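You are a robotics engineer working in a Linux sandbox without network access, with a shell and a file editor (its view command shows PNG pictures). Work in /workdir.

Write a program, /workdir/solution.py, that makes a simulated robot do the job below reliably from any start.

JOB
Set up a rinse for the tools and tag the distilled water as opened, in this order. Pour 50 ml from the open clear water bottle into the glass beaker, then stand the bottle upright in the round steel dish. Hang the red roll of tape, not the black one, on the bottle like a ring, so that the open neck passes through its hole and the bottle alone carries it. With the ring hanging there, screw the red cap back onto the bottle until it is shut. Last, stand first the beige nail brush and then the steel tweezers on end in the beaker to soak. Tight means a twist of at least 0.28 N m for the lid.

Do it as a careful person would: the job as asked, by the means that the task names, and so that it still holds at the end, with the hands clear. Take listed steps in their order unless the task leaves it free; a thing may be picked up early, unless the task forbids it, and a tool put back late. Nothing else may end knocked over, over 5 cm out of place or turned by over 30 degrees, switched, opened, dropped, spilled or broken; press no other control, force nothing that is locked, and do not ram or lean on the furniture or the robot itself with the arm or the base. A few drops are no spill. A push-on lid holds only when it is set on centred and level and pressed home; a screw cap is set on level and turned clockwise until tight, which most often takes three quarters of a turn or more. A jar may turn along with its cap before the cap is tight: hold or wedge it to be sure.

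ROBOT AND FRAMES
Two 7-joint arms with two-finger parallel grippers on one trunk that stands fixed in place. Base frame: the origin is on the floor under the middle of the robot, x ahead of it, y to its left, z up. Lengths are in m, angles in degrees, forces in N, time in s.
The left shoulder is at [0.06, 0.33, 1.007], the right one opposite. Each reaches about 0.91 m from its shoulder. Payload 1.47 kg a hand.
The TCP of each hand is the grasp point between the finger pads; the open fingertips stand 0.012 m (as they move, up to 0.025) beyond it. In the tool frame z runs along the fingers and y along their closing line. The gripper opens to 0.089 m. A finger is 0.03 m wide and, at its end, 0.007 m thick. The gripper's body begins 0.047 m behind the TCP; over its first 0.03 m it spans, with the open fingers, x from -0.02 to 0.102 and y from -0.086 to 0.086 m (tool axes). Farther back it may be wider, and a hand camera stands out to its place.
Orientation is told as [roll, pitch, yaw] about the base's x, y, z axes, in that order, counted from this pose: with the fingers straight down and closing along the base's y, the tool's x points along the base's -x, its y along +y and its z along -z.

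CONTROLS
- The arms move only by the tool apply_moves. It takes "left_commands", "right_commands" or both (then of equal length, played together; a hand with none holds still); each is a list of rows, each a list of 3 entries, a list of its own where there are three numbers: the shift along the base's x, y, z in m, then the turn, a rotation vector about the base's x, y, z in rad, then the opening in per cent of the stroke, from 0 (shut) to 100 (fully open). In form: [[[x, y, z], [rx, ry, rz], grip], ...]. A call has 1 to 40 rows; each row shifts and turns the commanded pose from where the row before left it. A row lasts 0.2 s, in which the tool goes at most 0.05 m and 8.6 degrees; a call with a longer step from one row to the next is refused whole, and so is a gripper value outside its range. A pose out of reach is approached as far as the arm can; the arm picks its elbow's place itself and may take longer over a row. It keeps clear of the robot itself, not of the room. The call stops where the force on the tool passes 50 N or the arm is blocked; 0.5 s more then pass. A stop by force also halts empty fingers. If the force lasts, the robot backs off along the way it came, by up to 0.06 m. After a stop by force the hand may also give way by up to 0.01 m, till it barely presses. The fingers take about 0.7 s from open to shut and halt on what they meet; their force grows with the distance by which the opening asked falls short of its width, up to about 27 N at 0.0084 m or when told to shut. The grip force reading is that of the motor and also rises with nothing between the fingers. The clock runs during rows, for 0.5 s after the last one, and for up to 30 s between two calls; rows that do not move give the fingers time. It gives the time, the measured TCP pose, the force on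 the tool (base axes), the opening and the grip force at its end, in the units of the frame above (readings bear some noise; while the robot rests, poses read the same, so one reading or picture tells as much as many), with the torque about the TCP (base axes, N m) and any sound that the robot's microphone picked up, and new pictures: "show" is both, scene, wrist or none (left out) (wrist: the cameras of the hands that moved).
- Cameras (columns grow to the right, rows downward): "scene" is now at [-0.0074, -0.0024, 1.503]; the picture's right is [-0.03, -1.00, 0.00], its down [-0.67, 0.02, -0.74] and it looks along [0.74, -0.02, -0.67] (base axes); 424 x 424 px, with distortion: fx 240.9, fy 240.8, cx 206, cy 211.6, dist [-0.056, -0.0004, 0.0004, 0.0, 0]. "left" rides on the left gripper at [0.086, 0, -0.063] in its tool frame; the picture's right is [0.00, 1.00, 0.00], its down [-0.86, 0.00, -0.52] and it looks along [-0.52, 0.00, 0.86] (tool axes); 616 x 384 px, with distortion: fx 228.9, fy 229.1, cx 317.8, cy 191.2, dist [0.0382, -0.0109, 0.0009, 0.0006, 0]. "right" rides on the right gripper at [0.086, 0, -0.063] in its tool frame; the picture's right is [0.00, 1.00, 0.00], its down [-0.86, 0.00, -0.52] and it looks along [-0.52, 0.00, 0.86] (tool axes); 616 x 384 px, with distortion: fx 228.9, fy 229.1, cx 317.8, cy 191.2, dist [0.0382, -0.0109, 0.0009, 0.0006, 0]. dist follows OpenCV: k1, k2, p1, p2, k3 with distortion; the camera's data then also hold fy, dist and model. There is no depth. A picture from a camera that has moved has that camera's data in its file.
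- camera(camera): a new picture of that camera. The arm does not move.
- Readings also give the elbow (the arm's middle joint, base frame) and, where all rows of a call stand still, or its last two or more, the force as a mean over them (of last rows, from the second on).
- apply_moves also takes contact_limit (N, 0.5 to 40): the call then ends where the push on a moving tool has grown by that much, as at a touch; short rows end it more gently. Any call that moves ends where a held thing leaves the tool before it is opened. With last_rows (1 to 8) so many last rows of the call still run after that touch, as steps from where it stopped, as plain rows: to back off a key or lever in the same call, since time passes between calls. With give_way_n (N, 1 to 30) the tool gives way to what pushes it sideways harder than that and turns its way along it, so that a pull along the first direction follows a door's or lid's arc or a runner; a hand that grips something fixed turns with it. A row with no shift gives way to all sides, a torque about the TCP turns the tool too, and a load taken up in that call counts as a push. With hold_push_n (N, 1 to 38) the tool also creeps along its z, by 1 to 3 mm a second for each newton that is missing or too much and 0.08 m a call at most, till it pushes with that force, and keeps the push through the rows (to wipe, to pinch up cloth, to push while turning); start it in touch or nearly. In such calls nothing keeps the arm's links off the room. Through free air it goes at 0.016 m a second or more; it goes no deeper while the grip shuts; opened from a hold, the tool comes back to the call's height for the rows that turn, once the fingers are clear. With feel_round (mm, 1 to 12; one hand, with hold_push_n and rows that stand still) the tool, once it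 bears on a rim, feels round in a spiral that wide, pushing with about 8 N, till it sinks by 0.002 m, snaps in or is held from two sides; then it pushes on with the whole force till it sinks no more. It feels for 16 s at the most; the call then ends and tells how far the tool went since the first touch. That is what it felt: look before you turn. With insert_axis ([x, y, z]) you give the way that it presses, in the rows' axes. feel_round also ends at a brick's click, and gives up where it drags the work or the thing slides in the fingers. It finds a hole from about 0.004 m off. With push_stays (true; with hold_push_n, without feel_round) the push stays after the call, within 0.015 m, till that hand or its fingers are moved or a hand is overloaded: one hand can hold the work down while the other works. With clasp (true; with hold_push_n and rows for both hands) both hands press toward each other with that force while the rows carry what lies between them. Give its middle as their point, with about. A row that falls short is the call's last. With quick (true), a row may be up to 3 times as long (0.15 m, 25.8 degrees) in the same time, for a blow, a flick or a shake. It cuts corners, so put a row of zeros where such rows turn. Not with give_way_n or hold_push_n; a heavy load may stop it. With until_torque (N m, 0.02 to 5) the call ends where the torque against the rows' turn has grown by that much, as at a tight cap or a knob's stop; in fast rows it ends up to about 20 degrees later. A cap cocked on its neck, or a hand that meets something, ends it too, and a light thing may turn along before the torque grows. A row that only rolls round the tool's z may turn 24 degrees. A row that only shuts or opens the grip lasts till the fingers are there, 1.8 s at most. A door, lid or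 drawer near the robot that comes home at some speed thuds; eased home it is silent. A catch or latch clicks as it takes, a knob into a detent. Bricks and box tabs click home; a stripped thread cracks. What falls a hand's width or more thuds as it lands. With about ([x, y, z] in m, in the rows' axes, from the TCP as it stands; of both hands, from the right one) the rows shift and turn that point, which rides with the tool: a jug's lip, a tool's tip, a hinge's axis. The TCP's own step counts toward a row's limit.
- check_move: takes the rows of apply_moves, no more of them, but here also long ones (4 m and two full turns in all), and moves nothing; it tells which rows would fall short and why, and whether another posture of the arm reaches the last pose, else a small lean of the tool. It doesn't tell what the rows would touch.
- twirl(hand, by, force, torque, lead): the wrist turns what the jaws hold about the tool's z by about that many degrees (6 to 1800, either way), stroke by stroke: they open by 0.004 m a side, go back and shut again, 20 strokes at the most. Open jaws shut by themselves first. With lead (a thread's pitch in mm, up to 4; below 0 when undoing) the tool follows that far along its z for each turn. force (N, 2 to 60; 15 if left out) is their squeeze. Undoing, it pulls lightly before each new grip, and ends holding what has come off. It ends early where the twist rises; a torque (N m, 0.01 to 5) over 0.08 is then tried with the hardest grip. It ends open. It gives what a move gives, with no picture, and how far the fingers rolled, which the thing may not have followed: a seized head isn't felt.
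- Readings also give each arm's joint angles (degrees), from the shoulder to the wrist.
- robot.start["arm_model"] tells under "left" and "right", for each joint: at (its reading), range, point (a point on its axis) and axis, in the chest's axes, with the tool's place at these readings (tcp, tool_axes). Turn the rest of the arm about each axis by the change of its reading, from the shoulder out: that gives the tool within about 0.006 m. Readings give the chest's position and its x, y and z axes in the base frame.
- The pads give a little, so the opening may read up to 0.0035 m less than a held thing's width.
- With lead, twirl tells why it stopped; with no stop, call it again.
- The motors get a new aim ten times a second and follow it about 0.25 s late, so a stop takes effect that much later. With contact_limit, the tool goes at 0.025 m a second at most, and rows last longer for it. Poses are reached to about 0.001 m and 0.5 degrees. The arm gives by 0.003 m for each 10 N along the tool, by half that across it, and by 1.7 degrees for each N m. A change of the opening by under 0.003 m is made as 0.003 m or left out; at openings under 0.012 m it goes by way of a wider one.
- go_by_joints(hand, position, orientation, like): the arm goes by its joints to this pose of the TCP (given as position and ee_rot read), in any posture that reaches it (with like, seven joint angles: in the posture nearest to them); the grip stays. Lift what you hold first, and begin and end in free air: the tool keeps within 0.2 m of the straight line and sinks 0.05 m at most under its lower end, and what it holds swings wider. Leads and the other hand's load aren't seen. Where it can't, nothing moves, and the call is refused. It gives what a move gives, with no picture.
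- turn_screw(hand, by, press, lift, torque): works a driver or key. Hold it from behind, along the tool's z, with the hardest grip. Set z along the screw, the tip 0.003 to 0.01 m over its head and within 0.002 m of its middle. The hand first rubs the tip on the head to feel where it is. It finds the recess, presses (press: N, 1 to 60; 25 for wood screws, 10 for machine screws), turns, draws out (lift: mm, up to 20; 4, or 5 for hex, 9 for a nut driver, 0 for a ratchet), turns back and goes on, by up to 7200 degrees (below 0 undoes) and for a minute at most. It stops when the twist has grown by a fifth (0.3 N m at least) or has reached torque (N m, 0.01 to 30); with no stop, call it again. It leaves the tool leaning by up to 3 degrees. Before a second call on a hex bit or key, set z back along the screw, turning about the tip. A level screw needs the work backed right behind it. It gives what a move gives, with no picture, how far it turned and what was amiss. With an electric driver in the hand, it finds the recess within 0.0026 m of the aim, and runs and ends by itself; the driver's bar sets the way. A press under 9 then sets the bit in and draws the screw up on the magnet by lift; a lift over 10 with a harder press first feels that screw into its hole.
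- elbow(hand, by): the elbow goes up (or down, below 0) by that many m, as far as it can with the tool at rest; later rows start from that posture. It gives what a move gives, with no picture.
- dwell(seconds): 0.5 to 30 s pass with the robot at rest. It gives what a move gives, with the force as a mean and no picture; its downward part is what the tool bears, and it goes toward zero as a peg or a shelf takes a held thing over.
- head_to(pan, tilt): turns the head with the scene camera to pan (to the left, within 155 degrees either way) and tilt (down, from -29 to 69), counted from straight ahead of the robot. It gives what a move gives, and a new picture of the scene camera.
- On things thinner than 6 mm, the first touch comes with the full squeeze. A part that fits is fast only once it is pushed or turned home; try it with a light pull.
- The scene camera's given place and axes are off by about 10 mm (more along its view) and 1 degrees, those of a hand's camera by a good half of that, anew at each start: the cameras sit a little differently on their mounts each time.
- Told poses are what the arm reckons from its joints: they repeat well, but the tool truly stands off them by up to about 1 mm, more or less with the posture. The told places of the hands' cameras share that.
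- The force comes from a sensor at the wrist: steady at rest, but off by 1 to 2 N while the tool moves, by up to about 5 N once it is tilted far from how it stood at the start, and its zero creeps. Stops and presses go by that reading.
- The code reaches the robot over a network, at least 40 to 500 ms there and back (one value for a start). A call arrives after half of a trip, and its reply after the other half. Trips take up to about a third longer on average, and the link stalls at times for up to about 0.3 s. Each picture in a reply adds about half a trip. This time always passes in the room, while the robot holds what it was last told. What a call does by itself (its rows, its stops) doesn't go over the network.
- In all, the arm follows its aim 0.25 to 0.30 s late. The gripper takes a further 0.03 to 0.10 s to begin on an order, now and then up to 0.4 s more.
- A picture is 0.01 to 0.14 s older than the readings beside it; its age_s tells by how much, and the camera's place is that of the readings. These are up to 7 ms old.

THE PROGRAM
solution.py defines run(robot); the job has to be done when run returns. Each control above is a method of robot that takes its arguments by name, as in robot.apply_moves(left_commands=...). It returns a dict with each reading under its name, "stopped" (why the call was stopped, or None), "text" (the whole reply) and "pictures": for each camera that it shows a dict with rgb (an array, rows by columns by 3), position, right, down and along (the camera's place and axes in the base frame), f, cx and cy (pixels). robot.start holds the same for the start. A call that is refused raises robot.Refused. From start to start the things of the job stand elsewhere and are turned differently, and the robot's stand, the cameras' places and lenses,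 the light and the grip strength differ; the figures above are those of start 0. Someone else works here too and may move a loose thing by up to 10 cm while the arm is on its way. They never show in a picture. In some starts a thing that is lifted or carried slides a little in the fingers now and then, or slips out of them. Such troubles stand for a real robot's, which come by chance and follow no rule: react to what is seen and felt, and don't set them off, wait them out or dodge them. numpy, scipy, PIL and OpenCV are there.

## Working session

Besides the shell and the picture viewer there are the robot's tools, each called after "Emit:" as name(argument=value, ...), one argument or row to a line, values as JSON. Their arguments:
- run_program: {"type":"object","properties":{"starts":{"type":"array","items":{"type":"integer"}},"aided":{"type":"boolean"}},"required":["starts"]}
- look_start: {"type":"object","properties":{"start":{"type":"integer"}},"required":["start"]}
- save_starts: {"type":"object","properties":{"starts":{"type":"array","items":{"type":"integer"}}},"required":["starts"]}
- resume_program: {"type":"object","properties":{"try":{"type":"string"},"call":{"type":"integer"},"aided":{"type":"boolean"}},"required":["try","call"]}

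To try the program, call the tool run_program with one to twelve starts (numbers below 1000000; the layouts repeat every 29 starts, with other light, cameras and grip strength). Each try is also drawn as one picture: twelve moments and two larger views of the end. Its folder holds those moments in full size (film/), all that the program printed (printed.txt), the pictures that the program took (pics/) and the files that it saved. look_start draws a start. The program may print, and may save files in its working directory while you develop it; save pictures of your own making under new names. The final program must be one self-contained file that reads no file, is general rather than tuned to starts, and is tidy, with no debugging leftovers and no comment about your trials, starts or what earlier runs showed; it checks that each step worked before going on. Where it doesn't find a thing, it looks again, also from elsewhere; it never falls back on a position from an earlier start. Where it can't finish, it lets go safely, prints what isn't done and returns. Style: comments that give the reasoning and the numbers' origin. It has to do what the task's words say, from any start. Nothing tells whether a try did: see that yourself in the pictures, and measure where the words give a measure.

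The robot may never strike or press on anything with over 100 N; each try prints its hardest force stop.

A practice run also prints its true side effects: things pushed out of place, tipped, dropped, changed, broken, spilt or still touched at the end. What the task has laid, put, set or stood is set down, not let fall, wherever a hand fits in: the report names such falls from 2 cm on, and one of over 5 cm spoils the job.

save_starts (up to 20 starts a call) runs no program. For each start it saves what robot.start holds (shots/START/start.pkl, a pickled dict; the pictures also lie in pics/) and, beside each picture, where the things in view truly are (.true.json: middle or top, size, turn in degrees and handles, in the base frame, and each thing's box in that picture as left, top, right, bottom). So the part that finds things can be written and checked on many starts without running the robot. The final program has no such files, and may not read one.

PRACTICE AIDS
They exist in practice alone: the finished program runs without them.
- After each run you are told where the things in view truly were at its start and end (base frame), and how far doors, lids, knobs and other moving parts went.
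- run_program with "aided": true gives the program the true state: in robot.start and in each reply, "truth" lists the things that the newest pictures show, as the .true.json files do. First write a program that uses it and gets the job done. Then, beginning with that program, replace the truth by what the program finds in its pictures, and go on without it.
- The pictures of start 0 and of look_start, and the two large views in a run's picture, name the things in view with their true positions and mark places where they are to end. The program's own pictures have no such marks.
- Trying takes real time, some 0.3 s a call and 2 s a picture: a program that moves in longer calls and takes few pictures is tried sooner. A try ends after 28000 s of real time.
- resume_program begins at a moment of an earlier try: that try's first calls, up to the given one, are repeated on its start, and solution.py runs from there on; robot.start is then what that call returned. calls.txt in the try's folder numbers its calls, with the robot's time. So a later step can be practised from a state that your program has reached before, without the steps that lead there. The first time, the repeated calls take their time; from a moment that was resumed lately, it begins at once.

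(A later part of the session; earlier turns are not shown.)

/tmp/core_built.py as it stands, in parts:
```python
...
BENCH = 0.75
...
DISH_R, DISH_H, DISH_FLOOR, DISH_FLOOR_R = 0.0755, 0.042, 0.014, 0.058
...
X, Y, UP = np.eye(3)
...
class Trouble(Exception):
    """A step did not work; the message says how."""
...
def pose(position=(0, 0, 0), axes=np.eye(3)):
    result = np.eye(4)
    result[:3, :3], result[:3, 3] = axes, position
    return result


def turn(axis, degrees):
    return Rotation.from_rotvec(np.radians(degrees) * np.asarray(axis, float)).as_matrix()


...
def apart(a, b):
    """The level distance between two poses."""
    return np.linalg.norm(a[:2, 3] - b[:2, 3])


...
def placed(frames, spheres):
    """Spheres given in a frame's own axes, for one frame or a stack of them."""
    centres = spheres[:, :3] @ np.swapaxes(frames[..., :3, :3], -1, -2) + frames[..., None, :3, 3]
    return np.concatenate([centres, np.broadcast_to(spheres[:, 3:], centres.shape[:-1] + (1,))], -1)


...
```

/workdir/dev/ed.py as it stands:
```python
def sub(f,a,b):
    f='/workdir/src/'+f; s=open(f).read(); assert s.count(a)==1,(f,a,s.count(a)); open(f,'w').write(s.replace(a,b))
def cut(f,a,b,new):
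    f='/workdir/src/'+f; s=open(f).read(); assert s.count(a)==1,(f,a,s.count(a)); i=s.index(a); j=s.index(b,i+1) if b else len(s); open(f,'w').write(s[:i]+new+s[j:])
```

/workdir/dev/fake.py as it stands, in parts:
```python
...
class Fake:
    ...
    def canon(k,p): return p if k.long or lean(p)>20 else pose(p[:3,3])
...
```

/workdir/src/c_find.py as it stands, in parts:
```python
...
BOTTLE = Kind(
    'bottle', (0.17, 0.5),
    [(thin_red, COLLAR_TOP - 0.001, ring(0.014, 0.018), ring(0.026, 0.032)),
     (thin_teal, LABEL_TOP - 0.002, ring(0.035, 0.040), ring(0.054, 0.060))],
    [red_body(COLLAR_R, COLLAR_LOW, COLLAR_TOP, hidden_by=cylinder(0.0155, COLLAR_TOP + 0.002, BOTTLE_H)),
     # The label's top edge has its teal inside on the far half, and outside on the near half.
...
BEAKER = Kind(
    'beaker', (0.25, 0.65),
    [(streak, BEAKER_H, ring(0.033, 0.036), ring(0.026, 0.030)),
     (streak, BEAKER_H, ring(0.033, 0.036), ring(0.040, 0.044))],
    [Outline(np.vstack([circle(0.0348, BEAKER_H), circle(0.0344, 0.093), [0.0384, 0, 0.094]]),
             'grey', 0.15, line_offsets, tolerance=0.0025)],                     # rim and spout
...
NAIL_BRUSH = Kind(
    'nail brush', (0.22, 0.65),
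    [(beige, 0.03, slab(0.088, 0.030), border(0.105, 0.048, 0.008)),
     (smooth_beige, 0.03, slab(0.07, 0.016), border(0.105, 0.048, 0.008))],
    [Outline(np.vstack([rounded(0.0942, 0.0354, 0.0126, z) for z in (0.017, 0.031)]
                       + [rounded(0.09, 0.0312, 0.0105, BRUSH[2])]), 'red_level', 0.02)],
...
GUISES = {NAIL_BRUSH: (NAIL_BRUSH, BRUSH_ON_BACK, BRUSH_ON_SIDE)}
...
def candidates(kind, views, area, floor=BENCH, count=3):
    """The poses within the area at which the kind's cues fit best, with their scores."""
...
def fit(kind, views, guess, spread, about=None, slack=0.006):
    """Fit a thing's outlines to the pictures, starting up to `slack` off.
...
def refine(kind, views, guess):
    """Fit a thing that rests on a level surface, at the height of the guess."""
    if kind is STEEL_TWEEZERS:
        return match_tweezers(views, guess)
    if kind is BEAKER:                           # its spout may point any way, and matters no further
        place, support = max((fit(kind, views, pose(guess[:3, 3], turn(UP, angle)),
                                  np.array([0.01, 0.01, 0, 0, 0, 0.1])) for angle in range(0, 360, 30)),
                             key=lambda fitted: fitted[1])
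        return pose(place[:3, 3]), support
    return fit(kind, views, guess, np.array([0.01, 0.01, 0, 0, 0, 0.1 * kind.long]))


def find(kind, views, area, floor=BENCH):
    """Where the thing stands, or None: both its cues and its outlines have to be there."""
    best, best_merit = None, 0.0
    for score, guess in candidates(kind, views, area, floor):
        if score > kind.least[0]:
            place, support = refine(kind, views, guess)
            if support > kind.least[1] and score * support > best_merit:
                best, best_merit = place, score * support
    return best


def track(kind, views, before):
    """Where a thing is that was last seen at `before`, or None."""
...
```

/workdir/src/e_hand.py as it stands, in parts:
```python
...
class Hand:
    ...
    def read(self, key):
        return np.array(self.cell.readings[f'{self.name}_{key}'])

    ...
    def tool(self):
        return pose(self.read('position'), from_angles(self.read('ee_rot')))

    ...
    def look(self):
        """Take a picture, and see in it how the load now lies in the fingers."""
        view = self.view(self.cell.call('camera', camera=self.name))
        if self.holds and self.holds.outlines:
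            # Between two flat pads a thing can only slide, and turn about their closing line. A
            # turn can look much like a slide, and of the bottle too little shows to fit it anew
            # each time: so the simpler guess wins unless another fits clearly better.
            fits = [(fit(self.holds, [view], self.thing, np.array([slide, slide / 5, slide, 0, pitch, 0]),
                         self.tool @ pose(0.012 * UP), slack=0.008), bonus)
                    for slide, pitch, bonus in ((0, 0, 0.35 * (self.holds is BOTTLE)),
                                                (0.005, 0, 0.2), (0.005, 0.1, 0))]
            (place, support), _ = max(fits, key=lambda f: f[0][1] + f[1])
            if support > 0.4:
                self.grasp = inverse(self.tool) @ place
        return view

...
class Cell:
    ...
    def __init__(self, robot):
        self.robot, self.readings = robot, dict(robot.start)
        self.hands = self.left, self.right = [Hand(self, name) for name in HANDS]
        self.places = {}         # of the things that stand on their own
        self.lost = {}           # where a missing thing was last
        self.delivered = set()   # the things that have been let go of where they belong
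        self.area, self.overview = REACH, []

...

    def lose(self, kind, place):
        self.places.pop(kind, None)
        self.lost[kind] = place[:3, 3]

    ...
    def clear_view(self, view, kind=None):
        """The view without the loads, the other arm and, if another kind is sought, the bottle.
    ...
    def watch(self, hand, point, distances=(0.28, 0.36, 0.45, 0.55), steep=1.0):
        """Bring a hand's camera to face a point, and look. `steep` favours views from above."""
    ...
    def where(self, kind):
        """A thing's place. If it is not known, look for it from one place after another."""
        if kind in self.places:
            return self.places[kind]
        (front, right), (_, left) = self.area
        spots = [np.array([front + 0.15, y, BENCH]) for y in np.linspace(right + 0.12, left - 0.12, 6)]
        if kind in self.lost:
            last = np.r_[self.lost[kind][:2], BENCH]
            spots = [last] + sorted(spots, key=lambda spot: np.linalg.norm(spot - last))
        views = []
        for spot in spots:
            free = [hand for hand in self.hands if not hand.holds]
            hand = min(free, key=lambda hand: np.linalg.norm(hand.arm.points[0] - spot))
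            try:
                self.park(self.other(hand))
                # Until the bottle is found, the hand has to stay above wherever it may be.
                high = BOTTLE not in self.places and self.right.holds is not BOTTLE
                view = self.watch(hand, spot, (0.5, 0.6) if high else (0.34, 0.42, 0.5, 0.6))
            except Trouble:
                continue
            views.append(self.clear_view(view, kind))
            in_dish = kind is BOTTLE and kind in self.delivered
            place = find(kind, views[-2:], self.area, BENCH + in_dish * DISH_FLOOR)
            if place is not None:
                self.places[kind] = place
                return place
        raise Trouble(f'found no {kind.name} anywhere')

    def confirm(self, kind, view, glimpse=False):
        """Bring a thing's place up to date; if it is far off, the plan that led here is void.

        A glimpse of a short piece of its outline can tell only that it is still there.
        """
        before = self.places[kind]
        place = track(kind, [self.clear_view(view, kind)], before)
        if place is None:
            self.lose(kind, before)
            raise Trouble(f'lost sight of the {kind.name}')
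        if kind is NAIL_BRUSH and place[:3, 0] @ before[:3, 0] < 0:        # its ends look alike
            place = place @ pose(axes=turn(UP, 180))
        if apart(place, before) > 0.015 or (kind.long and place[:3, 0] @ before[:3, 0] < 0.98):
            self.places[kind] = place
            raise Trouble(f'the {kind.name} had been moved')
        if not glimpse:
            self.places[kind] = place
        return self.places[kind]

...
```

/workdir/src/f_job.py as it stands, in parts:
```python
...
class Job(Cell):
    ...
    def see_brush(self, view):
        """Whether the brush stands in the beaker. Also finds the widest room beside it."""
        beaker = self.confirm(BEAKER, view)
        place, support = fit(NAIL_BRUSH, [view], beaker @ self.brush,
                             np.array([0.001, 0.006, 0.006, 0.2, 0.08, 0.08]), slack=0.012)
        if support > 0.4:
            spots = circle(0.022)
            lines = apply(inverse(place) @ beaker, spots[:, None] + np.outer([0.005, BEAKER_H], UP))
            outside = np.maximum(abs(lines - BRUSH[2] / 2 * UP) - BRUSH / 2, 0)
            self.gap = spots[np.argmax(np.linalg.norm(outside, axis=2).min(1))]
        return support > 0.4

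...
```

```bash
cd /workdir; cat dev/fake.py; cat dev/all.sh; cat dev/lg.sh; cat t48.py
```

```text
# kinematic stand-in for the robot: tests planning and flow without rendering
from core import *
import traceback
def layout(i):
    T={}
    for c in ['scene','left','right']:
        for t in json.load(open(f'/workdir/shots/{i}/pics/000_{c}.true.json'))['things']: T[t['name']]=t
    P={}
    for k,n in NAMES.items():
        t=T.get(n,T.get('lab '+n))
        if t: P[k]=pose([*t.get('centre',t.get('top'))[:2],BENCH],turn(UP,t['yaw']*k.long))
    low=min(p[0,3] for k,p in P.items()); edge=0.45 if low<0.525 else 0.5 if low<0.575 else 0.55
    if CAP not in P:
        d=P[DISH][:3,3]; x=edge+0.08; P[CAP]=pose([x,d[1]-np.sqrt(max(0.14**2-(d[0]-x)**2,0)),BENCH])
    return P,edge
class FakeView:
    def __init__(s,picture,eye,tool,width): s.eye=eye; s.tool=tool
    def without(s,b): return s
class Fake:
    class Refused(Exception): pass
    def __init__(s,i,moves=0,seed=0):
        s.start=st=pickle.load(open(f'/workdir/shots/{i}/start.pkl','rb')); s.P,s.edge=layout(i); s.rng=np.random.default_rng(seed*100+i)
        s.arm={h:Arm(st,h) for h in HANDS}; s.q={h:np.radians(st[h+'_joint angles']) for h in HANDS}; s.w={h:0.089 for h in HANDS}; s.held={h:None for h in HANDS}
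        s.t=0; s.poured=0; s.notes=[]; s.movable=set(s.rng.choice(7,moves,replace=False)); s.ncalls=0; s.swings=0; s.fixed=set()
    def tool(s,h): return s.arm[h].forward(s.q[h][None])[0][0]
    def reply(s,**kw):
        r=dict(t=s.t,stopped=None,text='',pictures={h:None for h in HANDS}); s.ncalls+=1
        for h in HANDS:
            T=s.tool(h); W=(2.25-s.poured*ML)*(s.held[h] is not None and s.held[h][0] is BOTTLE)
            r.update({h+'_position':T[:3,3],h+'_ee_rot':to_angles(T[:3,:3]),h+'_gripper_width':s.w[h],h+'_joint angles':np.degrees(s.q[h]),h+'_ft_force':np.array([0,0,-W+s.rng.normal()*.04]),h+'_torque':np.zeros(3),h+'_mean force':np.array([0,0,-W+s.rng.normal()*.012])})
        r.update(kw); return r
    def tick(s,dt):
        s.t+=dt
        for h in HANDS:
            if s.held[h]: s.P[s.held[h][0]]=s.tool(h)@s.held[h][1]
            for j in list(s.movable):
                k=KINDS[j]
                if k not in s.fixed and np.linalg.norm(s.tool(h)[:3,3]-s.P[k][:3,3])<0.27 and s.t>15:
                    s.movable.discard(j)
                    for _ in range(100):
                        p=shifted(s.P[k],heading(s.rng.uniform(0,360))*s.rng.uniform(.05,.1)); R=lambda k:max(abs(x)+r for x,r,hh in k.columns)
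                        if s.edge+R(k)*.6<p[0,3]<min(0.76,s.edge+0.27) and -0.52<p[1,3]<0.63 and all(apart(p,q)>R(k)+R(o)+0.015 for o,q in s.P.items() if o is not k): s.P[k]=p; s.notes.append('moved '+k.name); break
        s.poured+=max((lean(s.P[BOTTLE])-91.9)*27-s.poured,0)*(1-np.exp(-dt/3.6))
    def track(s,h,q,cmd,row):
        n=max(1,int(np.ceil(max(np.linalg.norm(row[0])/.03,np.linalg.norm(row[1])/.15)))); ok=True
        for _ in range(n):
            cmd=pose(cmd[:3,3]+np.array(row[0])/n,Rotation.from_rotvec(np.array(row[1])/n).as_matrix()@cmd[:3,:3]); qq,o=s.arm[h].solve(cmd[None],q[None],8); q=qq[0]; ok&=o[0]
        return q,cmd,ok
    def check_move(s,**kw):
        (key,rows),=kw.items(); h=key[:-9]; q=s.q[h]; cmd=s.tool(h); assert len(rows)<=40
        for row in rows:
            q,cmd,ok=s.track(h,q,cmd,row)
            if not ok: return {h+' hand would fall short':'x'}
        return {}
    def apply_moves(s,left_commands=None,right_commands=None,show=None,contact_limit=None,**kw):
        R={h:r for h,r in zip(HANDS,(left_commands,right_commands)) if r}; cmd={h:s.tool(h) for h in R}; n=len(list(R.values())[0]); assert n<=40
        for i in range(n):
            for h,rows in R.items():
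                row=rows[i]; assert np.linalg.norm(row[0])<=.05 and np.linalg.norm(row[1])<=np.radians(8.6) and 0<=row[2]<=100,row
                s.q[h],cmd[h],ok=s.track(h,s.q[h],cmd[h],row); w=row[2]*STROKE/100
                if w<s.w[h]-1e-6 and not s.held[h] and w<1e-6:
                    tip=backed(s.tool(h),-0.01)[:3,3]
                    for k,p in s.P.items():
                        if k in GRIPS and k not in s.fixed and sphere_gap(np.r_[tip,0][None],placed(p,np.array(k.spheres)))<0.015:
                            w=GRIPS[k].width
                            if not(k is BOTTLE and TAPE in s.fixed): s.held[h]=(k,inverse(s.tool(h))@p)
                            break
                    s.w[h]=w
                elif w>1e-6:
                    if s.held[h]: 
                        if s.P[s.held[h][0]][2,3]<.755 and lean(s.P[s.held[h][0]])<5: s.notes.append('laid '+s.held[h][0].name); s.P[s.held[h][0]][2,3]=BENCH
                        elif s.held[h][0] is not BOTTLE: s.fixed.add(s.held[h][0])
                        else: s.fixed|={DISH}; s.movable.discard(0)
                    s.held[h]=None; s.w[h]=w
                if s.held[h]: s.movable.discard(KINDS.index(s.held[h][0]))
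            s.tick(0.2)
            if contact_limit and s.held[h]:
                k=s.held[h][0]; z=s.P[k][2,3]
                if z<({BOTTLE:.764,TAPE:.966,CAP:.991,NAIL_BRUSH:.81,STEEL_TWEEZERS:.814}[k] if apart(s.P[k],s.P[BEAKER if k.long else DISH])<.05 else BENCH)+.001: s.tick(.7); return s.reply(stopped='touch')
        s.tick(.7); return s.reply()
    def go_by_joints(s,hand,position,orientation,like): s.q[hand]=np.radians(like); s.tick(3); s.swings+=1; return s.reply()
    def camera(s,camera): s.tick(.3); return dict(t=s.t,pictures={h:None for h in HANDS})
    def dwell(s,seconds): s.tick(seconds+.3); return s.reply()
    def twirl(s,hand,**kw): s.tick(30); s.w[hand]=.0515; s.held[hand]=None; s.fixed.add(CAP); return s.reply(stopped='torque',**{'fingers rolled':300})
def simulate(i,moves=0,seed=0,verbose=False):
    F=Fake(i,moves,seed)
    def canon(k,p): return p if k.long or lean(p)>20 else pose(p[:3,3])
    def fit(kind,views,guess,spread,about=None,slack=0):
        p=F.P[kind]
        if np.linalg.norm(p[:3,3]-guess[:3,3])>0.014: return guess,0.
        return pose(p[:3,3],guess[:3,:3]),1.
    C.View=FakeView; C.calibrate=lambda v:1000; C.learn_wood=lambda v:None; C.bench_area=lambda v:np.array([[F.edge,-.55],[F.edge+.36,.7]])
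    C.fit=fit; C.refine=lambda k,v,g:fit(k,v,g,0); C.find=lambda k,v,a,floor=BENCH:canon(k,F.P[k]) if abs(F.P[k][2,3]-floor)<.02 else None; C.bench_map=lambda v,f,h,a:(np.ones(np.ceil((a[1]-a[0])/CELL).astype(int)[::-1],np.float32),None)
    out=[]; C.print=lambda *a:out.append(' '.join(map(str,a)))
    go=C.Cell.go
    def go2(self,hand,options,purpose):
        t0=time.time(); n=F.swings; t=F.t
        try: r=go(self,hand,options,purpose)
        finally:
            if verbose: print(f'  {hand.name} {purpose} cpu {time.time()-t0:.1f} t {F.t-t:.1f} swings {F.swings-n}',np.degrees(hand.posture).round(),hand.tool[:3,3])
        return r
    C.Cell.go=go2; t0=time.time()
    try: C.run(F)
    except Exception: out.append(traceback.format_exc())
    C.Cell.go=go
    print(i,f'cpu {time.time()-t0:.0f} t {F.t:.0f} calls {F.ncalls} swings {F.swings} ml {F.poured:.0f}',F.notes,[o for o in out if not o.startswith('poured')],flush=True)
if __name__=='__main__':
    a=sys.argv[1:]; moves=int(os.environ.get('M',0))
    for i in (map(int,a) if a else range(29)): simulate(i,moves,int(os.environ.get('S',0)),len(a)==1)
export OMP_NUM_THREADS=1 OPENBLAS_NUM_THREADS=1; cd /workdir/dev
(python3 fake.py $(seq 0 14) > /tmp/f1.txt & sleep 1; python3 fake.py $(seq 15 28) > /tmp/f2.txt; wait); cat /tmp/f1.txt /tmp/f2.txt | cut -c1-${W:-200}
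#!/bin/sh
# lg.sh run from to : log lines of calls from..to, short
awk -v a=$2 -v b=$3 '/^[0-9]+ /{n=$1} n>=a && n<=b' /workdir/runs/$1/log.txt | grep -v 'can_reach $' | sed 's/ q\[.*\]//; s/the force on the tool changed by as much as was asked.*/touch/; s/[a-z_]*\/\([a-z_]*\/[a-z_]*\) /\1 /' | cut -c1-${W:-170}cat: t48.py: No such file or directory
```

```bash
cd /workdir/dev; cat t12.py; cat t54.py; cat t48.py; cat core.py; cat ed.py
```

```text
from rp import *
sets=[]
for f in sorted(glob.glob('/workdir/runs/006_*/log.pkl')):
    L,V=survey_views(f); sets.append((f.split('/')[-2],V[2:],[t for r in L for t in tr(r)]))
for d in sorted(glob.glob('/workdir/runs/01[0-9]_*')):
    r=Run(d)
    if 'truth' in r.calls[1][2]: sets.append((d.split('/')[-1],[r.view(i,h) for i in range(1,5) for h in HANDS],[t for i in range(1,5) for t in tr(r.calls[i][2])]))
K=[k for k in KINDS if len(sys.argv)<2 or k.name in sys.argv[1:]]
R={k:[] for k in K}
for n,V,T in sets:
    area=bench_area(V)
    for k in K:
        P=[np.array(t.get('centre',t.get('top'))[:2]) for t in T if t['name'] in (NAMES[k],'lab '+NAMES[k])] or [np.zeros(2)]
        tru,fal=(0,0,99),(0,0)
        for sc,g in candidates(k,V,area):
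            p,s=refine(k,V,g); e=min(np.linalg.norm(p[:2,3]-q) for q in P)
            if e<0.012: tru=max(tru,(sc,s,e*1000))
            elif sc*s>fal[0]*fal[1]: fal=(sc,s)
        R[k].append(tru+fal)
for k in K: print(k.name,k.least); print(np.array(R[k]).T)
# brush guises on single views (and survey sets): best (score,support,err) for each guise
from rp import *
G=GUISES[NAIL_BRUSH]
for d in sys.argv[1:]:
    R=Run(d); W=whos(R); area=REACH; seen=set()
    for i in [i for i in R.looks() if 'watch' in W[i] and 'set_in' not in W[i] or 'reach_for/look' in W[i] and 'brush' in W[i]]:
        t=R.truth(i,NAIL_BRUSH); v=R.view(i)
        if not t or abs(t['centre'][2]-.767)>.004 or sample(v.clear,v.project(np.array([t['centre']])))[0,0]<.9: continue
        key=tuple(np.round(v.camera[:3,3],2))
        if key in seen: continue
        seen.add(key); out=[]; c=np.array(t['centre']); a=c[:2]+[[-.2],[.2]]
        for g in G:
            best=max([(sc*s,sc,s,np.linalg.norm(p[:2,3]-c[:2])*1000) for sc,q in candidates(g,[v],a) for p,s in [refine(g,[v],q)]],key=lambda x:x[0]*(x[2]>.5)+x[0]*.01)
            out.append('%.2f %.2f %3.0f'%best[1:])
        e=v.camera[:3,3]-c; print(d[-3:],i,'tilt',t['tilt'],f'd{np.linalg.norm(e):.2f} el{np.degrees(np.arcsin(unit(e)[2])):.0f} |',' | '.join(out))
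# true in-hand slides between looks (tool axes, mm), and gravity in tool axes
from rp import *
MID={BOTTLE:.1215,TAPE:.0095,CAP:.011,NAIL_BRUSH:.017,STEEL_TWEEZERS:.0045}
for d in sorted(glob.glob('/workdir/runs/'+sys.argv[1])):
    calls=pickle.load(open(d+'/calls.pkl','rb')); log=open(d+'/log.txt').read().split('\n'); who={int(l.split()[0]):l.split()[2] for l in log if l[:1].isdigit() and len(l.split())>2}
    last={}; chain=None; cur={}; out=[]
    def truth(r,k):
        tt=[t for t in tr(r) if t['name']==NAMES[k] and not(k is TAPE and t['yaw']==-90.0)] if r.get('pictures') and 'truth' in r else []
        return tt[0] if tt else None
    for i,(n,a,r) in enumerate(calls):
        if not isinstance(r,dict): continue
        cur={**cur,**r}
        tool=lambda h:pose(cur[h+'_position'],from_angles(cur[h+'_ee_rot']))
        if chain is None:
            for k in MID:
                t=truth(r,k)
                if t: last[k]=np.array(t['centre'])
        if '/seize/' in who.get(i,'') and ('take' in who[i] or 'lift' in who[i]):
            h='left' if 'left_commands' in a else 'right'; w=r[h+'_gripper_width']; T=tool(h)
            for k in MID:
                if k in last and abs(w-GRIPS[k].width)<.003 and np.linalg.norm((last[k]-T[:3,3])[:2])<.07: chain=[k,h,apply(inverse(T),last[k]),w,i]; out.append(f'| {k.name[:4]}')
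        elif chain:
            k,h,g,w,i0=chain
            if abs(cur[h+'_gripper_width']-w)>.004 or 'twirl'==n:
                if 'left the tool' in (r.get('stopped') or ''): out.append(f'OUT@{i}')
                chain=None
            elif truth(r,k):
                now=apply(inverse(tool(h)),np.array(truth(r,k)['centre'])); e=(now-g)*1000; chain[2]=now
                if np.hypot(e[0],e[2])>3.5: out.append(f'@{i}({e[0]:.0f},{e[2]:.0f})')
    print(d[-12:],*out)
import glob,os,sys,pickle,time,json
_src=''.join(open(f).read() for f in sorted(glob.glob('/workdir/src/*.py')))
open('/tmp/core_built.py','w').write(_src)
sys.path.insert(0,'/tmp')
from core_built import *
import core_built as C
np.set_printoptions(precision=2,suppress=True,linewidth=180)
def tr(rep):
    t=rep['truth']
    return t['things'] if isinstance(t,dict) else t
def mkviews(L,eyes=None):
    eyes=eyes or {h:Eye() for h in HANDS}
    return [View(r['pictures'][h],eyes[h],pose(r[h+'_position'],from_angles(r[h+'_ee_rot'])),r[h+'_gripper_width']) for r in L for h in HANDS],eyes
def survey_views(f):
    L=pickle.load(open(f,'rb')); V,eyes=mkviews(L); cal=pickle.load(open('/workdir/dev/cal2.pkl','rb'))
    key=[k for k in cal if k.split('/')[-2]==f.split('/')[-2]][0]
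    for h in HANDS: eyes[h].mount,eyes[h].wood=cal[key][h]
    return L,V
NAMES={BOTTLE:'distilled water bottle',BEAKER:'beaker',DISH:'parts dish',TAPE:'insulating tape',CAP:'lid',NAIL_BRUSH:'nail brush',STEEL_TWEEZERS:'tweezers'}
def overlay(v,kind,p,size=260,pad=1.5,label=''):
    B=np.vstack([apply(p,o.body) for o in kind.outlines])
    uv=np.clip(v.project(B[apply(inverse(v.camera),B)[:,2]>0.015]),0,v.size)
    if not len(uv) or np.ptp(uv,axis=0).max()<3: return np.zeros((size,size,3),np.uint8)
    c=(uv.min(0)+uv.max(0))/2; r=np.ptp(uv,axis=0).max()/2*pad; s=size/(2*r)
    M=np.array([[s,0,size/2-s*c[0]],[0,s,size/2-s*c[1]]]); im=cv2.warpAffine(v.rgb,M,(size,size),flags=cv2.INTER_CUBIC)
    for o in kind.outlines:
        for q in np.clip(silhouette(v,apply(p,o.body))[1],-999,1999): cv2.circle(im,tuple(((q@M[:,:2].T+M[:,2])*16).astype(int)),12,(0,255,0),-1,cv2.LINE_AA,4)
    cv2.putText(im,label,(2,12),0,0.4,(255,255,0)); return im
def sheet(ims,cols,path='/workdir/v/a.png'):
    ims=list(ims)
    while len(ims)%cols: ims.append(np.zeros_like(ims[0]))
    cv2.imwrite(path,np.vstack([np.hstack(ims[i:i+cols]) for i in range(0,len(ims),cols)])[...,::-1])
def true_pose(T,k,near=None):
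    tt=[t for t in T if t['name']==NAMES[k] and (k is not TAPE or t['size'][0]>0.058)]
    if not tt: return None
    t=tt[0]; return pose([*t.get('centre',t.get('top'))[:2],BENCH],turn(UP,t['yaw']))
def sub(f,a,b):
    f='/workdir/src/'+f; s=open(f).read(); assert s.count(a)==1,(f,a,s.count(a)); open(f,'w').write(s.replace(a,b))
def cut(f,a,b,new):
    f='/workdir/src/'+f; s=open(f).read(); assert s.count(a)==1,(f,a,s.count(a)); i=s.index(a); j=s.index(b,i+1) if b else len(s); open(f,'w').write(s[:i]+new+s[j:])
```

```bash
cd /workdir/dev; export OMP_NUM_THREADS=1 OPENBLAS_NUM_THREADS=1; sed -i "s#for d in sorted(glob.glob('/workdir/runs/01\[0-9\]_\*')):#for d in [os.path.dirname(f) for f in sorted(glob.glob('/workdir/runs/01[0-9]_*/calls.pkl'))]:#" t12.py; time python3 t12.py 'nail brush'
```

```text
nail brush (0.22, 0.65)
[[0.85 0.86 0.58 0.88 0.89 0.92 0.91 0.89 0.82 0.78 0.89 0.94 0.83 0.92 0.93 0.84 0.66 0.91 0.89 0.91 0.82 0.91 0.68 0.91 0.89 0.91 0.89 0.77 0.8  0.77 0.94 0.92 0.8  0.82 0.85
  0.86]
 [0.98 0.98 0.99 0.98 1.   0.99 1.   1.   1.   0.99 0.99 1.   1.   1.   1.   0.98 0.99 0.99 0.96 0.98 0.99 1.   0.99 0.98 0.96 0.98 0.99 1.   1.   0.99 1.   1.   0.99 1.   1.
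  1.  ]
 [0.97 0.24 1.   0.97 0.64 1.75 1.17 0.49 0.62 1.19 0.32 0.42 1.76 1.44 2.41 1.52 1.22 1.56 0.89 0.79 0.61 1.08 0.97 0.96 0.92 0.9  1.56 0.94 1.1  1.14 0.96 0.48 1.91 0.67 0.43
  0.51]
 [0.36 0.37 0.25 0.5  0.42 0.45 0.43 0.39 0.34 0.29 0.36 0.49 0.35 0.45 0.48 0.37 0.29 0.52 0.42 0.43 0.36 0.39 0.29 0.52 0.41 0.45 0.42 0.37 0.34 0.32 0.42 0.47 0.39 0.36 0.37
  0.39]
 [0.42 0.42 0.46 0.52 0.46 0.47 0.52 0.44 0.47 0.19 0.46 0.47 0.46 0.53 0.49 0.47 0.46 0.51 0.38 0.44 0.46 0.43 0.49 0.5  0.39 0.46 0.52 0.41 0.44 0.17 0.45 0.49 0.42 0.43 0.47
  0.47]]
real	0m41.297s
user	0m40.741s
sys	0m4.399s
```

```bash
cd /workdir/dev; python3 t48.py '01[0-3]_*' 2>&1 | tail -24; grep -B12 -A3 'left the tool' ../runs/013_start207/log.txt | grep -v 'fit beaker' | cut -c1-200 | head -40
```

```text
010_start101 | bott
010_start109 | bott
010_start113 | bott
010_start116
011_start205 | bott | red  | cap | nail | twee
011_start206 | bott @32(-1,-6) | red  @117(0,4) | cap | nail
011_start207 | bott @30(-4,-1) | red  | cap | nail @193(-4,-1)
011_start208 | bott | red  | cap | nail
012_start203 | bott | red  | cap | nail | twee
012_start204 | bott | bott @124(1,-5) | bott @163(-3,2) @229(0,-9) | red  | cap | nail OUT@299 | nail | twee | twee
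012_start205 | bott | red  | cap | nail | twee
012_start206 | bott @73(1,-8) | red  @93(-0,8) | cap | nail
013_start207 | bott | red  | red  | cap | nail OUT@239
013_start208 | bott | red  | cap | nail | twee
013_start209 | bott | red  | cap | nail | twee
013_start210 | bott | red  | cap | nail OUT@149
013_start211 | bott | red  | cap | nail | twee
013_start212 | bott | red  | cap | nail | twee
013_start213 | bott | red  | cap | nail | twee
013_start214 | bott | red  | cap | nail | twee
232 341.3 persist/soak_brush/soak/take/reach_for/move r (624.3,-467.5,827.0) x^88.0 w60.0 F[0.1,-0.1,0.0] q[13,33,-31,102,20,49,4]
233 0.0 persist/soak_brush/soak/take/reach_for/look right
      fit nail brush 0.98 at (590.2,-448.6,767.0) lean 0.0 d(-0.3,-0.2,0.0) err (1.2,3.4,0.0)
234 344.3 persist/soak_brush/soak/take/reach_for/touch r (624.8,-470.1,777.6) x^87.9 w60.0 F[-0.2,0.0,0.0] q[10,38,-28,102,24,44,1]
235 346.1 persist/soak_brush/soak/take/lift/seize/move r (624.7,-469.7,777.7) x^87.8 w36.0 F[0.0,-0.2,0.1] q[10,38,-28,102,24,43,1]
236 348.0 persist/soak_brush/soak/take/lift/back_out/move r (625.0,-469.7,897.7) x^87.8 w36.0 F[-0.3,-0.1,-0.6] q[14,27,-34,98,17,58,6]
237 0.0 persist/soak_brush/soak/take/lift/look right
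      TRUE nail brush (589.0,-452.0,767.0) -> (589.0,-450.0,887.0) yaw 152.0 tilt 0
      fit nail brush 0.78 at (590.5,-448.6,887.0) lean 0.0 d(-0.0,0.0,0.0) err (1.5,1.4,0.0)
      fit nail brush 0.85 at (593.2,-448.6,890.1) lean 0.0 d(2.7,-0.0,3.1) err (4.2,1.4,3.1)
      fit nail brush 0.94 at (594.2,-449.3,890.6) lean 0.8 d(3.9,-0.8,3.6) err (5.2,0.7,3.6)
238 0.0 persist/soak_brush/soak/go/can_reach 
239 353.3 persist/soak_brush/soak/go/move r (526.5,-60.5,941.1) x^16.2 w0.0 F[0.2,0.3,-1.5] q[22,8,-10,139,116,64,-136] STOP stopped in row 20 (right hand): the held thing left the tool; the commanded
>>> stand the nail brush in the beaker: the nail brush slipped out of the fingers
240 354.3 persist/recover/release/move r (526.7,-60.8,941.3) x^16.2 w20.0 F[0.0,0.2,-1.6] q[22,8,-10,139,116,64,-136]
241 0.0 persist/soak_brush/soak/take/reach_for/where/watch/go/can_reach 
```

```bash
cd /workdir/dev; grep -B22 -A3 'left the tool' ../runs/013_start210/log.txt | grep -v 'fit beaker' | cut -c1-220 | head -40; grep -l 'left the tool' ../runs/*/log.txt
```

```text
      fit nail brush 0.99 at (603.5,-188.9,767.0) lean 0.0 d(-0.2,-0.5,0.0) err (0.5,2.1,0.0)
144 294.4 persist/soak_brush/soak/take/reach_for/touch r (571.2,-223.5,781.2) x^50.0 w59.6 F[1.0,-2.3,1.7] q[36,24,-29,130,102,34,-128]
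145 295.9 persist/soak_brush/soak/take/lift/seize/move r (571.0,-223.6,781.3) x^49.9 w36.0 F[0.8,-2.3,1.8] q[36,24,-29,130,102,34,-128]
146 298.1 persist/soak_brush/soak/take/lift/back_out/move r (570.8,-223.9,901.6) x^50.0 w36.0 F[0.8,-2.6,1.1] q[39,4,-32,134,71,28,-100]
147 0.0 persist/soak_brush/soak/take/lift/look right
      TRUE nail brush (603.0,-191.0,767.0) -> (602.0,-191.0,887.0) yaw 46.0 tilt 0
      fit nail brush 0.92 at (603.3,-189.2,887.2) lean 0.1 d(-0.0,0.0,0.0) err (1.3,1.8,0.2)
      fit nail brush 1.00 at (603.0,-188.5,888.5) lean 0.1 d(-0.3,0.7,1.3) err (1.0,2.5,1.5)
      fit nail brush 1.00 at (603.0,-188.5,888.6) lean 0.3 d(-0.3,0.7,1.4) err (1.0,2.5,1.6)
148 0.0 persist/soak_brush/soak/go/can_reach 
149 302.3 persist/soak_brush/soak/go/move r (539.1,-158.4,941.5) x^80.6 w0.0 F[0.1,-1.6,1.7] q[39,-6,-20,140,3,15,-79] STOP stopped in row 10 (right hand): the held thing left the tool; the commanded pose is now the meas
>>> stand the nail brush in the beaker: the nail brush slipped out of the fingers
150 303.7 persist/recover/release/move r (539.1,-158.3,941.5) x^80.5 w20.0 F[0.1,-1.2,1.6] q[39,-6,-20,140,3,16,-80]
151 0.0 persist/soak_brush/soak/take/reach_for/where/watch/go/can_reach 
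../runs/012_start204/log.txt
../runs/013_start207/log.txt
../runs/013_start210/log.txt
```

```bash
cd /workdir/runs; ls 012_start204 013_start210; cat 012_start204/printed.txt | head -30; grep -A12 -B6 'left the tool' 012_start204/log.txt | grep -v 'fit beaker' | cut -c1-200; grep -l 'left the tool' */calls.txt
```

```text
012_start204:
cal.pkl
calls.pkl
calls.txt
film
film.png
log.txt
pics
printed.txt
solution.py

013_start210:
cal.pkl
calls.pkl
calls.txt
film
film.png
log.txt
pics
printed.txt
solution.py
pour 50 ml into the beaker: the beaker is not where it was
pour 50 ml into the beaker: the beaker is not where it was
pour 50 ml into the beaker: the beaker is not where it was
pour 50 ml into the beaker: the beaker is not where it was
pour 50 ml into the beaker: the beaker is not where it was
pour 50 ml into the beaker: the beaker is not where it was
poured 50 ml
stand the nail brush in the beaker: the nail brush slipped out of the fingers
done
296 0.0 persist/soak_brush/soak/take/reach_for/look right
      fit nail brush 1.00 at (568.6,-401.2,767.0) lean 0.0 d(0.2,0.3,-0.0) err (-1.4,-2.2,-0.0)
      cand beaker [0.05, 0.03, 0.02]
297 535.8 persist/soak_brush/soak/take/reach_for/touch r (523.7,-413.3,781.4) x^59.9 w60.0 F[-0.8,-0.1,0.1] q[22,17,-30,138,96,18,-111]
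298 537.6 persist/soak_brush/soak/take/lift/seize/move r (523.7,-413.4,781.5) x^59.9 w36.0 F[-0.8,0.0,0.2] q[22,17,-30,138,96,18,-111]
299 539.2 persist/soak_brush/soak/take/lift/back_out/move r (522.9,-413.2,888.8) x^60.2 w0.0 F[-0.5,0.0,-0.2] q[23,-6,-34,146,39,15,-62] STOP stopped in row 6 (right hand): the held thing left the too
>>> stand the nail brush in the beaker: the nail brush slipped out of the fingers
300 540.3 persist/recover/release/move r (522.9,-413.7,889.1) x^60.1 w19.9 F[-0.5,-0.1,0.0] q[23,-6,-34,146,39,15,-62]
301 0.0 persist/soak_brush/soak/take/reach_for/where/watch/go/can_reach 
302 543.0 persist/soak_brush/soak/take/reach_for/where/watch/go/move r (560.1,-413.1,996.4) x^65.0 w88.8 F[-0.2,-0.2,0.0] q[20,3,-40,113,30,64,-93]
303 0.0 persist/soak_brush/soak/take/reach_for/where/watch/look right
      TRUE nail brush (570.0,-399.0,767.0) -> (559.0,-404.0,767.0) yaw -166.0 tilt 0
      cand nail brush [0.68, 0.34, 0.27]
      fit nail brush 1.00 at (558.1,-405.6,767.0) lean 0.0 d(0.1,0.4,0.0) err (-0.9,-1.6,0.0)
      fit nail brush 0.42 at (586.9,-398.4,767.0) lean 0.0 d(-11.1,-0.4,0.0) err (27.9,5.6,0.0)
      fit nail brush 0.45 at (530.8,-412.5,767.0) lean 0.0 d(10.8,7.5,-0.0) err (-28.2,-8.5,-0.0)
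304 0.0 persist/soak_brush/soak/take/reach_for/go/can_reach 
305 546.5 persist/soak_brush/soak/take/reach_for/go/move r (613.1,-391.5,926.6) x^98.0 w60.0 F[-0.2,0.3,0.2] q[27,30,-41,90,16,75,-31]
```

```bash
cd /workdir/runs; tail -n 30 017_*/printed.txt | cut -c1-160; cat 017_start218/log.txt | tail -12 | cut -c1-200
```

```text
==> 017_start215/printed.txt <==
nail brush the nail brush had been moved
tweezers dropped from [ 0.681 -0.353  0.89 ] lean 49
tweezers landed [ 0.725 -0.353  0.754] 147.0 0 True
red tape dropped from [0.74  0.546 0.9  ] lean 3
red tape landed [0.748 0.576 0.759] 2.0 0 True
cap dropped from [0.71  0.545 0.9  ] lean 4
cap landed [0.75  0.577 0.777] 32.0 143 True

==> 017_start217/printed.txt <==
nail brush dropped from [ 0.708 -0.412  0.879] lean 54
nail brush landed [ 0.731 -0.481  0.767] 24.0 180 True
nail brush the right hand has no free way again
tweezers dropped from [ 0.678 -0.142  0.889] lean 25
tweezers landed [ 0.676 -0.149  0.754] -20.0 0 True
red tape dropped from [0.738 0.548 0.9  ] lean 5
red tape landed [0.735 0.539 0.781] -17.0 90 True
cap the left hand has no free way to drop

==> 017_start218/printed.txt <==
nail brush dropped from [ 0.708 -0.383  0.88 ] lean 55
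nail brush landed [ 0.796 -0.255  0.767] -100.0 77 True
nail brush the right hand has no free way again
tweezers dropped from [ 0.679 -0.412  0.89 ] lean 25
tweezers landed [ 0.637 -0.295  0.754] 21.0 0 True
red tape the red tape had been moved
cap the left hand has no free way to drop

==> 017_start219/printed.txt <==
nail brush the nail brush had been moved
tweezers dropped from [ 0.68  -0.132  0.891] lean 44
watch the right hand has no free way to look
tweezers landed [ 0.653 -0.082  0.754] -14.0 90 True
red tape dropped from [0.71  0.557 0.899] lean 5
red tape landed [0.715 0.552 0.759] 33.0 0 True
cap dropped from [0.71  0.497 0.899] lean 2
cap landed [0.689 0.491 0.761] -87.0 0 True
      fit beaker 0.00 at (541.1,-35.3,845.0) lean 0.0 d(0.0,0.0,0.0) err (0.1,-0.3,-0.0)
      cand beaker [0.05, 0.04, 0.03]
      fit dish 1.00 at (591.5,358.6,770.0) lean 0.0 d(0.4,-0.7,-0.0) err (0.5,0.6,0.0)
62 123.2 _experiment/take/reach_for/touch l (569.9,170.6,783.1) x^89.8 w60.1 F[0.0,-0.1,0.2] q[55,35,-40,112,32,45,-94]
63 125.4 _experiment/take/lift/seize/move l (570.0,170.6,783.4) x^89.8 w34.4 F[-0.1,-0.2,0.2] q[55,35,-40,112,32,45,-94]
64 127.7 _experiment/take/lift/back_out/move l (569.4,171.2,903.4) x^90.1 w34.4 F[-0.2,0.0,0.1] q[61,23,-49,107,20,59,-86]
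65 0.0 _experiment/take/lift/look left
      TRUE cap (570.0,170.0,761.0) -> (570.0,170.0,881.0) yaw -90.0 tilt 0
      fit cap 1.00 at (569.0,172.1,881.0) lean 0.3 d(0.0,-0.0,-0.0) err (-1.0,2.1,0.0)
      fit cap 1.00 at (569.2,171.2,881.8) lean 0.3 d(0.2,-0.8,0.8) err (-0.8,1.2,0.8)
      fit cap 1.00 at (569.2,171.3,881.7) lean 0.7 d(0.2,-0.7,0.7) err (-0.8,1.3,0.7)
>>> cap the left hand has no free way to drop
```

```bash
cd /workdir/dev; export OMP_NUM_THREADS=1 OPENBLAS_NUM_THREADS=1; python3 - <<'E'
from ed import *
cut('c_find.py','def find(kind, views, area, floor=BENCH):','def track(','''def finds(kind, views, area, floor=BENCH):
    """The places at which both a kind's cues and its outlines are there, each with its merit."""
    for score, guess in candidates(kind, views, area, floor):
        if score > kind.least[0]:
            place, support = refine(kind, views, guess)
            if support > kind.least[1]:
                yield score * support, place


def find(kind, views, area, floor=BENCH):
    """Where the thing stands, or None."""
    return max(finds(kind, views, area, floor), key=lambda found: found[0], default=(0, None))[1]


''')
sub('c_find.py','''    if kind is BEAKER:                           # its spout may point any way, and matters no further
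        place, support = max((fit(kind, views, pose(guess[:3, 3], turn(UP, angle)),
                                  np.array([0.01, 0.01, 0, 0, 0, 0.1])) for angle in range(0, 360, 30)),
                             key=lambda fitted: fitted[1])
        return pose(place[:3, 3]), support
    return fit(kind, views, guess, np.array([0.01, 0.01, 0, 0, 0, 0.1 * kind.long]))
''','''    place, support = fit(kind, views, guess, np.array([0.01, 0.01, 0, 0, 0, 0.1 * kind.long]))
    if kind is BEAKER and support > 0.2:         # its spout may point any way, and matters no further
        place, support = max((fit(kind, views, pose(guess[:3, 3], turn(UP, angle)),
                                  np.array([0.01, 0.01, 0, 0, 0, 0.1])) for angle in range(0, 360, 30)),
                             key=lambda fitted: fitted[1])
        place = pose(place[:3, 3])
    return place, support
''')
sub('e_hand.py','''            fits = [(fit(self.holds, [view], self.thing, np.array([slide, slide / 5, slide, 0, pitch, 0]),
                         self.tool @ pose(0.012 * UP), slack=0.008), bonus)
''','''            fits = [(fit(self.cell.guise(self.holds), [view], self.thing,
                         np.array([slide, slide / 5, slide, 0, pitch, 0]),
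                         self.tool @ pose(0.012 * UP), slack=0.008), bonus)
''')
sub('e_hand.py','''        self.lost = {}           # where a missing thing was last
''','''        self.lost = {}           # where a missing thing was last
        self.guises = {}         # how those look that were found again
''')
sub('e_hand.py','''    def lose(self, kind, place):
''','''    def guise(self, kind):
        return self.guises.get(kind, kind)

    def lose(self, kind, place):
''')
sub('e_hand.py','''                view = self.watch(hand, spot, (0.5, 0.6) if high else (0.34, 0.42, 0.5, 0.6))
''','''                view = self.watch(hand, spot, (0.5, 0.6) if high else (0.34, 0.42, 0.5, 0.6), steep=4)
''')
sub('e_hand.py','''            in_dish = kind is BOTTLE and kind in self.delivered
            place = find(kind, views[-2:], self.area, BENCH + in_dish * DISH_FLOOR)
            if place is not None:
                self.places[kind] = place
                return place
''','''            floor = BENCH + DISH_FLOOR * (kind is BOTTLE and kind in self.delivered)
            found = [(merit, place, guise) for guise in GUISES.get(kind, [kind])
                     for merit, place in finds(guise, views[-2:], self.area, floor)]
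            if found:
                _, self.places[kind], self.guises[kind] = max(found, key=lambda f: f[0])
                return self.places[kind]
''')
sub('e_hand.py','''        before = self.places[kind]
        place = track(kind, [self.clear_view(view, kind)], before)
        if place is None:
            self.lose(kind, before)
            raise Trouble(f'lost sight of the {kind.name}')
        if kind is NAIL_BRUSH and place[:3, 0] @ before[:3, 0] < 0:        # its ends look alike
            place = place @ pose(axes=turn(UP, 180))
''','''        before, guise = self.places[kind], self.guise(kind)
        place = track(guise, [self.clear_view(view, kind)], before)
        if place is None:
            self.lose(kind, before)
            raise Trouble(f'lost sight of the {kind.name}')
        if kind is NAIL_BRUSH and not guise.lopsided and place[:3, 0] @ before[:3, 0] < 0:
            place = place @ pose(axes=turn(UP, 180))                       # its ends look alike
''')
sub('f_job.py','''        place, support = fit(NAIL_BRUSH, [view], beaker @ self.brush,
''','''        place, support = fit(self.guise(NAIL_BRUSH), [view], beaker @ self.brush,
''')
s=open('fake.py').read()
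s=s.replace("C.find=lambda k,v,a,floor=BENCH:canon(k,F.P[k]) if abs(F.P[k][2,3]-floor)<.02 else None;","C.finds=lambda k,v,a,floor=BENCH:[(1,canon(k,F.P[k]))] if k in F.P and abs(F.P[k][2,3]-floor)<.02 else [];")
s=s.replace("""            if s.held[h]: s.P[s.held[h][0]]=s.tool(h)@s.held[h][1]
""","""            if s.held[h]:
                k=s.held[h][0]; s.P[k]=s.tool(h)@s.held[h][1]; b=placed(s.P[k],np.array(k.spheres))
                if k.long and apart(pose(b[:,:3].mean(0)),s.P[BEAKER])>.025: s.carry.setdefault(k.name[:2],[]).append((dt,(b[:,2]-b[:,3]).min()-BENCH,b[:,0].mean()-s.edge))
""")
s=s.replace("s.fixed=set()\n","s.fixed=set(); s.carry={}\n",1)
s=s.replace("""F.notes,[o""","""*[f'{k}: t{c[:,0].sum():.0f} hi{c[c[:,1]>.08,0].sum():.1f} max{c[:,1].max():.2f} edge{c[c[:,1]>.07,2].min():.2f}' for k,c in F.carry.items() for c in [np.array(c)]],F.notes,[o""")
open('fake.py','w').write(s)
E
sh all.sh
```

```text
0 cpu 6 t 275 calls 125 swings 0 ml 51 na: t11 hi9.0 max0.16 edge0.05 tw: t10 hi8.2 max0.12 edge-0.06 [] ['done']
1 cpu 7 t 301 calls 139 swings 2 ml 49 na: t9 hi7.4 max0.12 edge0.06 tw: t24 hi16.8 max0.34 edge-0.10 ['laid tweezers'] ['done']
2 cpu 5 t 271 calls 122 swings 0 ml 48 na: t9 hi7.8 max0.12 edge0.01 tw: t10 hi8.8 max0.12 edge0.04 [] ['done']
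3 cpu 7 t 280 calls 129 swings 2 ml 52 na: t9 hi7.8 max0.12 edge0.19 tw: t15 hi13.3 max0.34 edge0.03 [] ['done']
4 cpu 6 t 277 calls 131 swings 4 ml 50 na: t10 hi8.4 max0.12 edge0.00 tw: t15 hi13.3 max0.34 edge0.01 [] ['done']
5 cpu 6 t 271 calls 124 swings 0 ml 50 na: t9 hi7.6 max0.12 edge0.06 tw: t9 hi7.6 max0.12 edge-0.09 [] ['done']
6 cpu 5 t 277 calls 126 swings 0 ml 51 na: t11 hi9.0 max0.16 edge0.19 tw: t11 hi9.8 max0.12 edge0.11 [] ['done']
7 cpu 5 t 280 calls 128 swings 3 ml 50 na: t10 hi8.0 max0.16 edge-0.00 tw: t12 hi10.3 max0.34 edge-0.07 [] ['done']
8 cpu 6 t 272 calls 123 swings 0 ml 47 na: t9 hi7.6 max0.16 edge0.10 tw: t9 hi8.0 max0.12 edge-0.01 [] ['done']
9 cpu 6 t 275 calls 125 swings 0 ml 51 na: t10 hi8.2 max0.16 edge0.12 tw: t11 hi9.4 max0.12 edge0.00 [] ['done']
10 cpu 4 t 266 calls 121 swings 0 ml 49 na: t10 hi8.2 max0.12 edge0.05 tw: t9 hi7.6 max0.12 edge0.03 [] ['done']
11 cpu 4 t 270 calls 125 swings 0 ml 50 na: t8 hi6.2 max0.16 edge0.11 tw: t9 hi7.4 max0.12 edge0.05 [] ['done']
12 cpu 5 t 275 calls 123 swings 0 ml 49 na: t8 hi6.8 max0.16 edge0.02 tw: t12 hi10.6 max0.34 edge0.02 [] ['done']
13 cpu 6 t 272 calls 126 swings 0 ml 51 na: t10 hi8.0 max0.12 edge0.04 tw: t9 hi7.4 max0.12 edge0.04 [] ['done']
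14 cpu 4 t 267 calls 122 swings 0 ml 47 na: t9 hi7.8 max0.16 edge-0.02 tw: t9 hi7.6 max0.12 edge-0.05 [] ['done']
15 cpu 5 t 282 calls 134 swings 1 ml 53 na: t9 hi7.2 max0.16 edge0.00 tw: t9 hi7.8 max0.12 edge-0.03 [] ['done']
16 cpu 5 t 275 calls 123 swings 0 ml 45 na: t9 hi7.0 max0.16 edge0.12 tw: t10 hi9.0 max0.12 edge0.03 [] ['done']
17 cpu 5 t 273 calls 127 swings 2 ml 51 na: t11 hi10.0 max0.32 edge0.14 tw: t8 hi7.0 max0.12 edge0.19 [] ['done']
18 cpu 5 t 273 calls 125 swings 0 ml 53 na: t9 hi7.4 max0.12 edge0.07 tw: t9 hi7.4 max0.12 edge0.06 [] ['done']
19 cpu 7 t 277 calls 127 swings 2 ml 52 na: t8 hi6.2 max0.16 edge0.12 tw: t9 hi7.8 max0.12 edge-0.01 [] ['done']
20 cpu 4 t 274 calls 127 swings 0 ml 51 na: t10 hi8.4 max0.16 edge0.10 tw: t8 hi7.0 max0.12 edge-0.00 [] ['stand the tweezers in the beaker: the right hand did not get there: out of reach', 'done']
21 cpu 6 t 280 calls 129 swings 1 ml 52 na: t9 hi7.6 max0.12 edge0.04 tw: t12 hi10.8 max0.25 edge0.04 [] ['done']
22 cpu 7 t 276 calls 130 swings 1 ml 53 na: t10 hi8.6 max0.12 edge0.08 tw: t10 hi9.0 max0.12 edge0.07 [] ['done']
23 cpu 7 t 278 calls 129 swings 1 ml 49 na: t9 hi7.8 max0.17 edge0.05 tw: t10 hi9.0 max0.26 edge0.04 [] ['done']
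24 cpu 5 t 272 calls 127 swings 1 ml 50 na: t11 hi9.6 max0.17 edge-0.01 tw: t9 hi7.6 max0.12 edge-0.01 [] ['done']
25 cpu 8 t 294 calls 138 swings 8 ml 49 na: t9 hi7.0 max0.12 edge-0.06 tw: t15 hi13.3 max0.34 edge-0.14 [] ['done']
26 cpu 6 t 280 calls 125 swings 0 ml 51 na: t12 hi10.8 max0.34 edge-0.03 tw: t9 hi7.8 max0.12 edge0.04 [] ['done']
27 cpu 5 t 280 calls 126 swings 0 ml 47 na: t9 hi7.4 max0.22 edge0.03 tw: t9 hi7.8 max0.12 edge0.15 [] ['done']
28 cpu 6 t 278 calls 128 swings 2 ml 47 na: t8 hi6.8 max0.16 edge0.07 tw: t9 hi8.0 max0.12 edge0.06 [] ['done']
```

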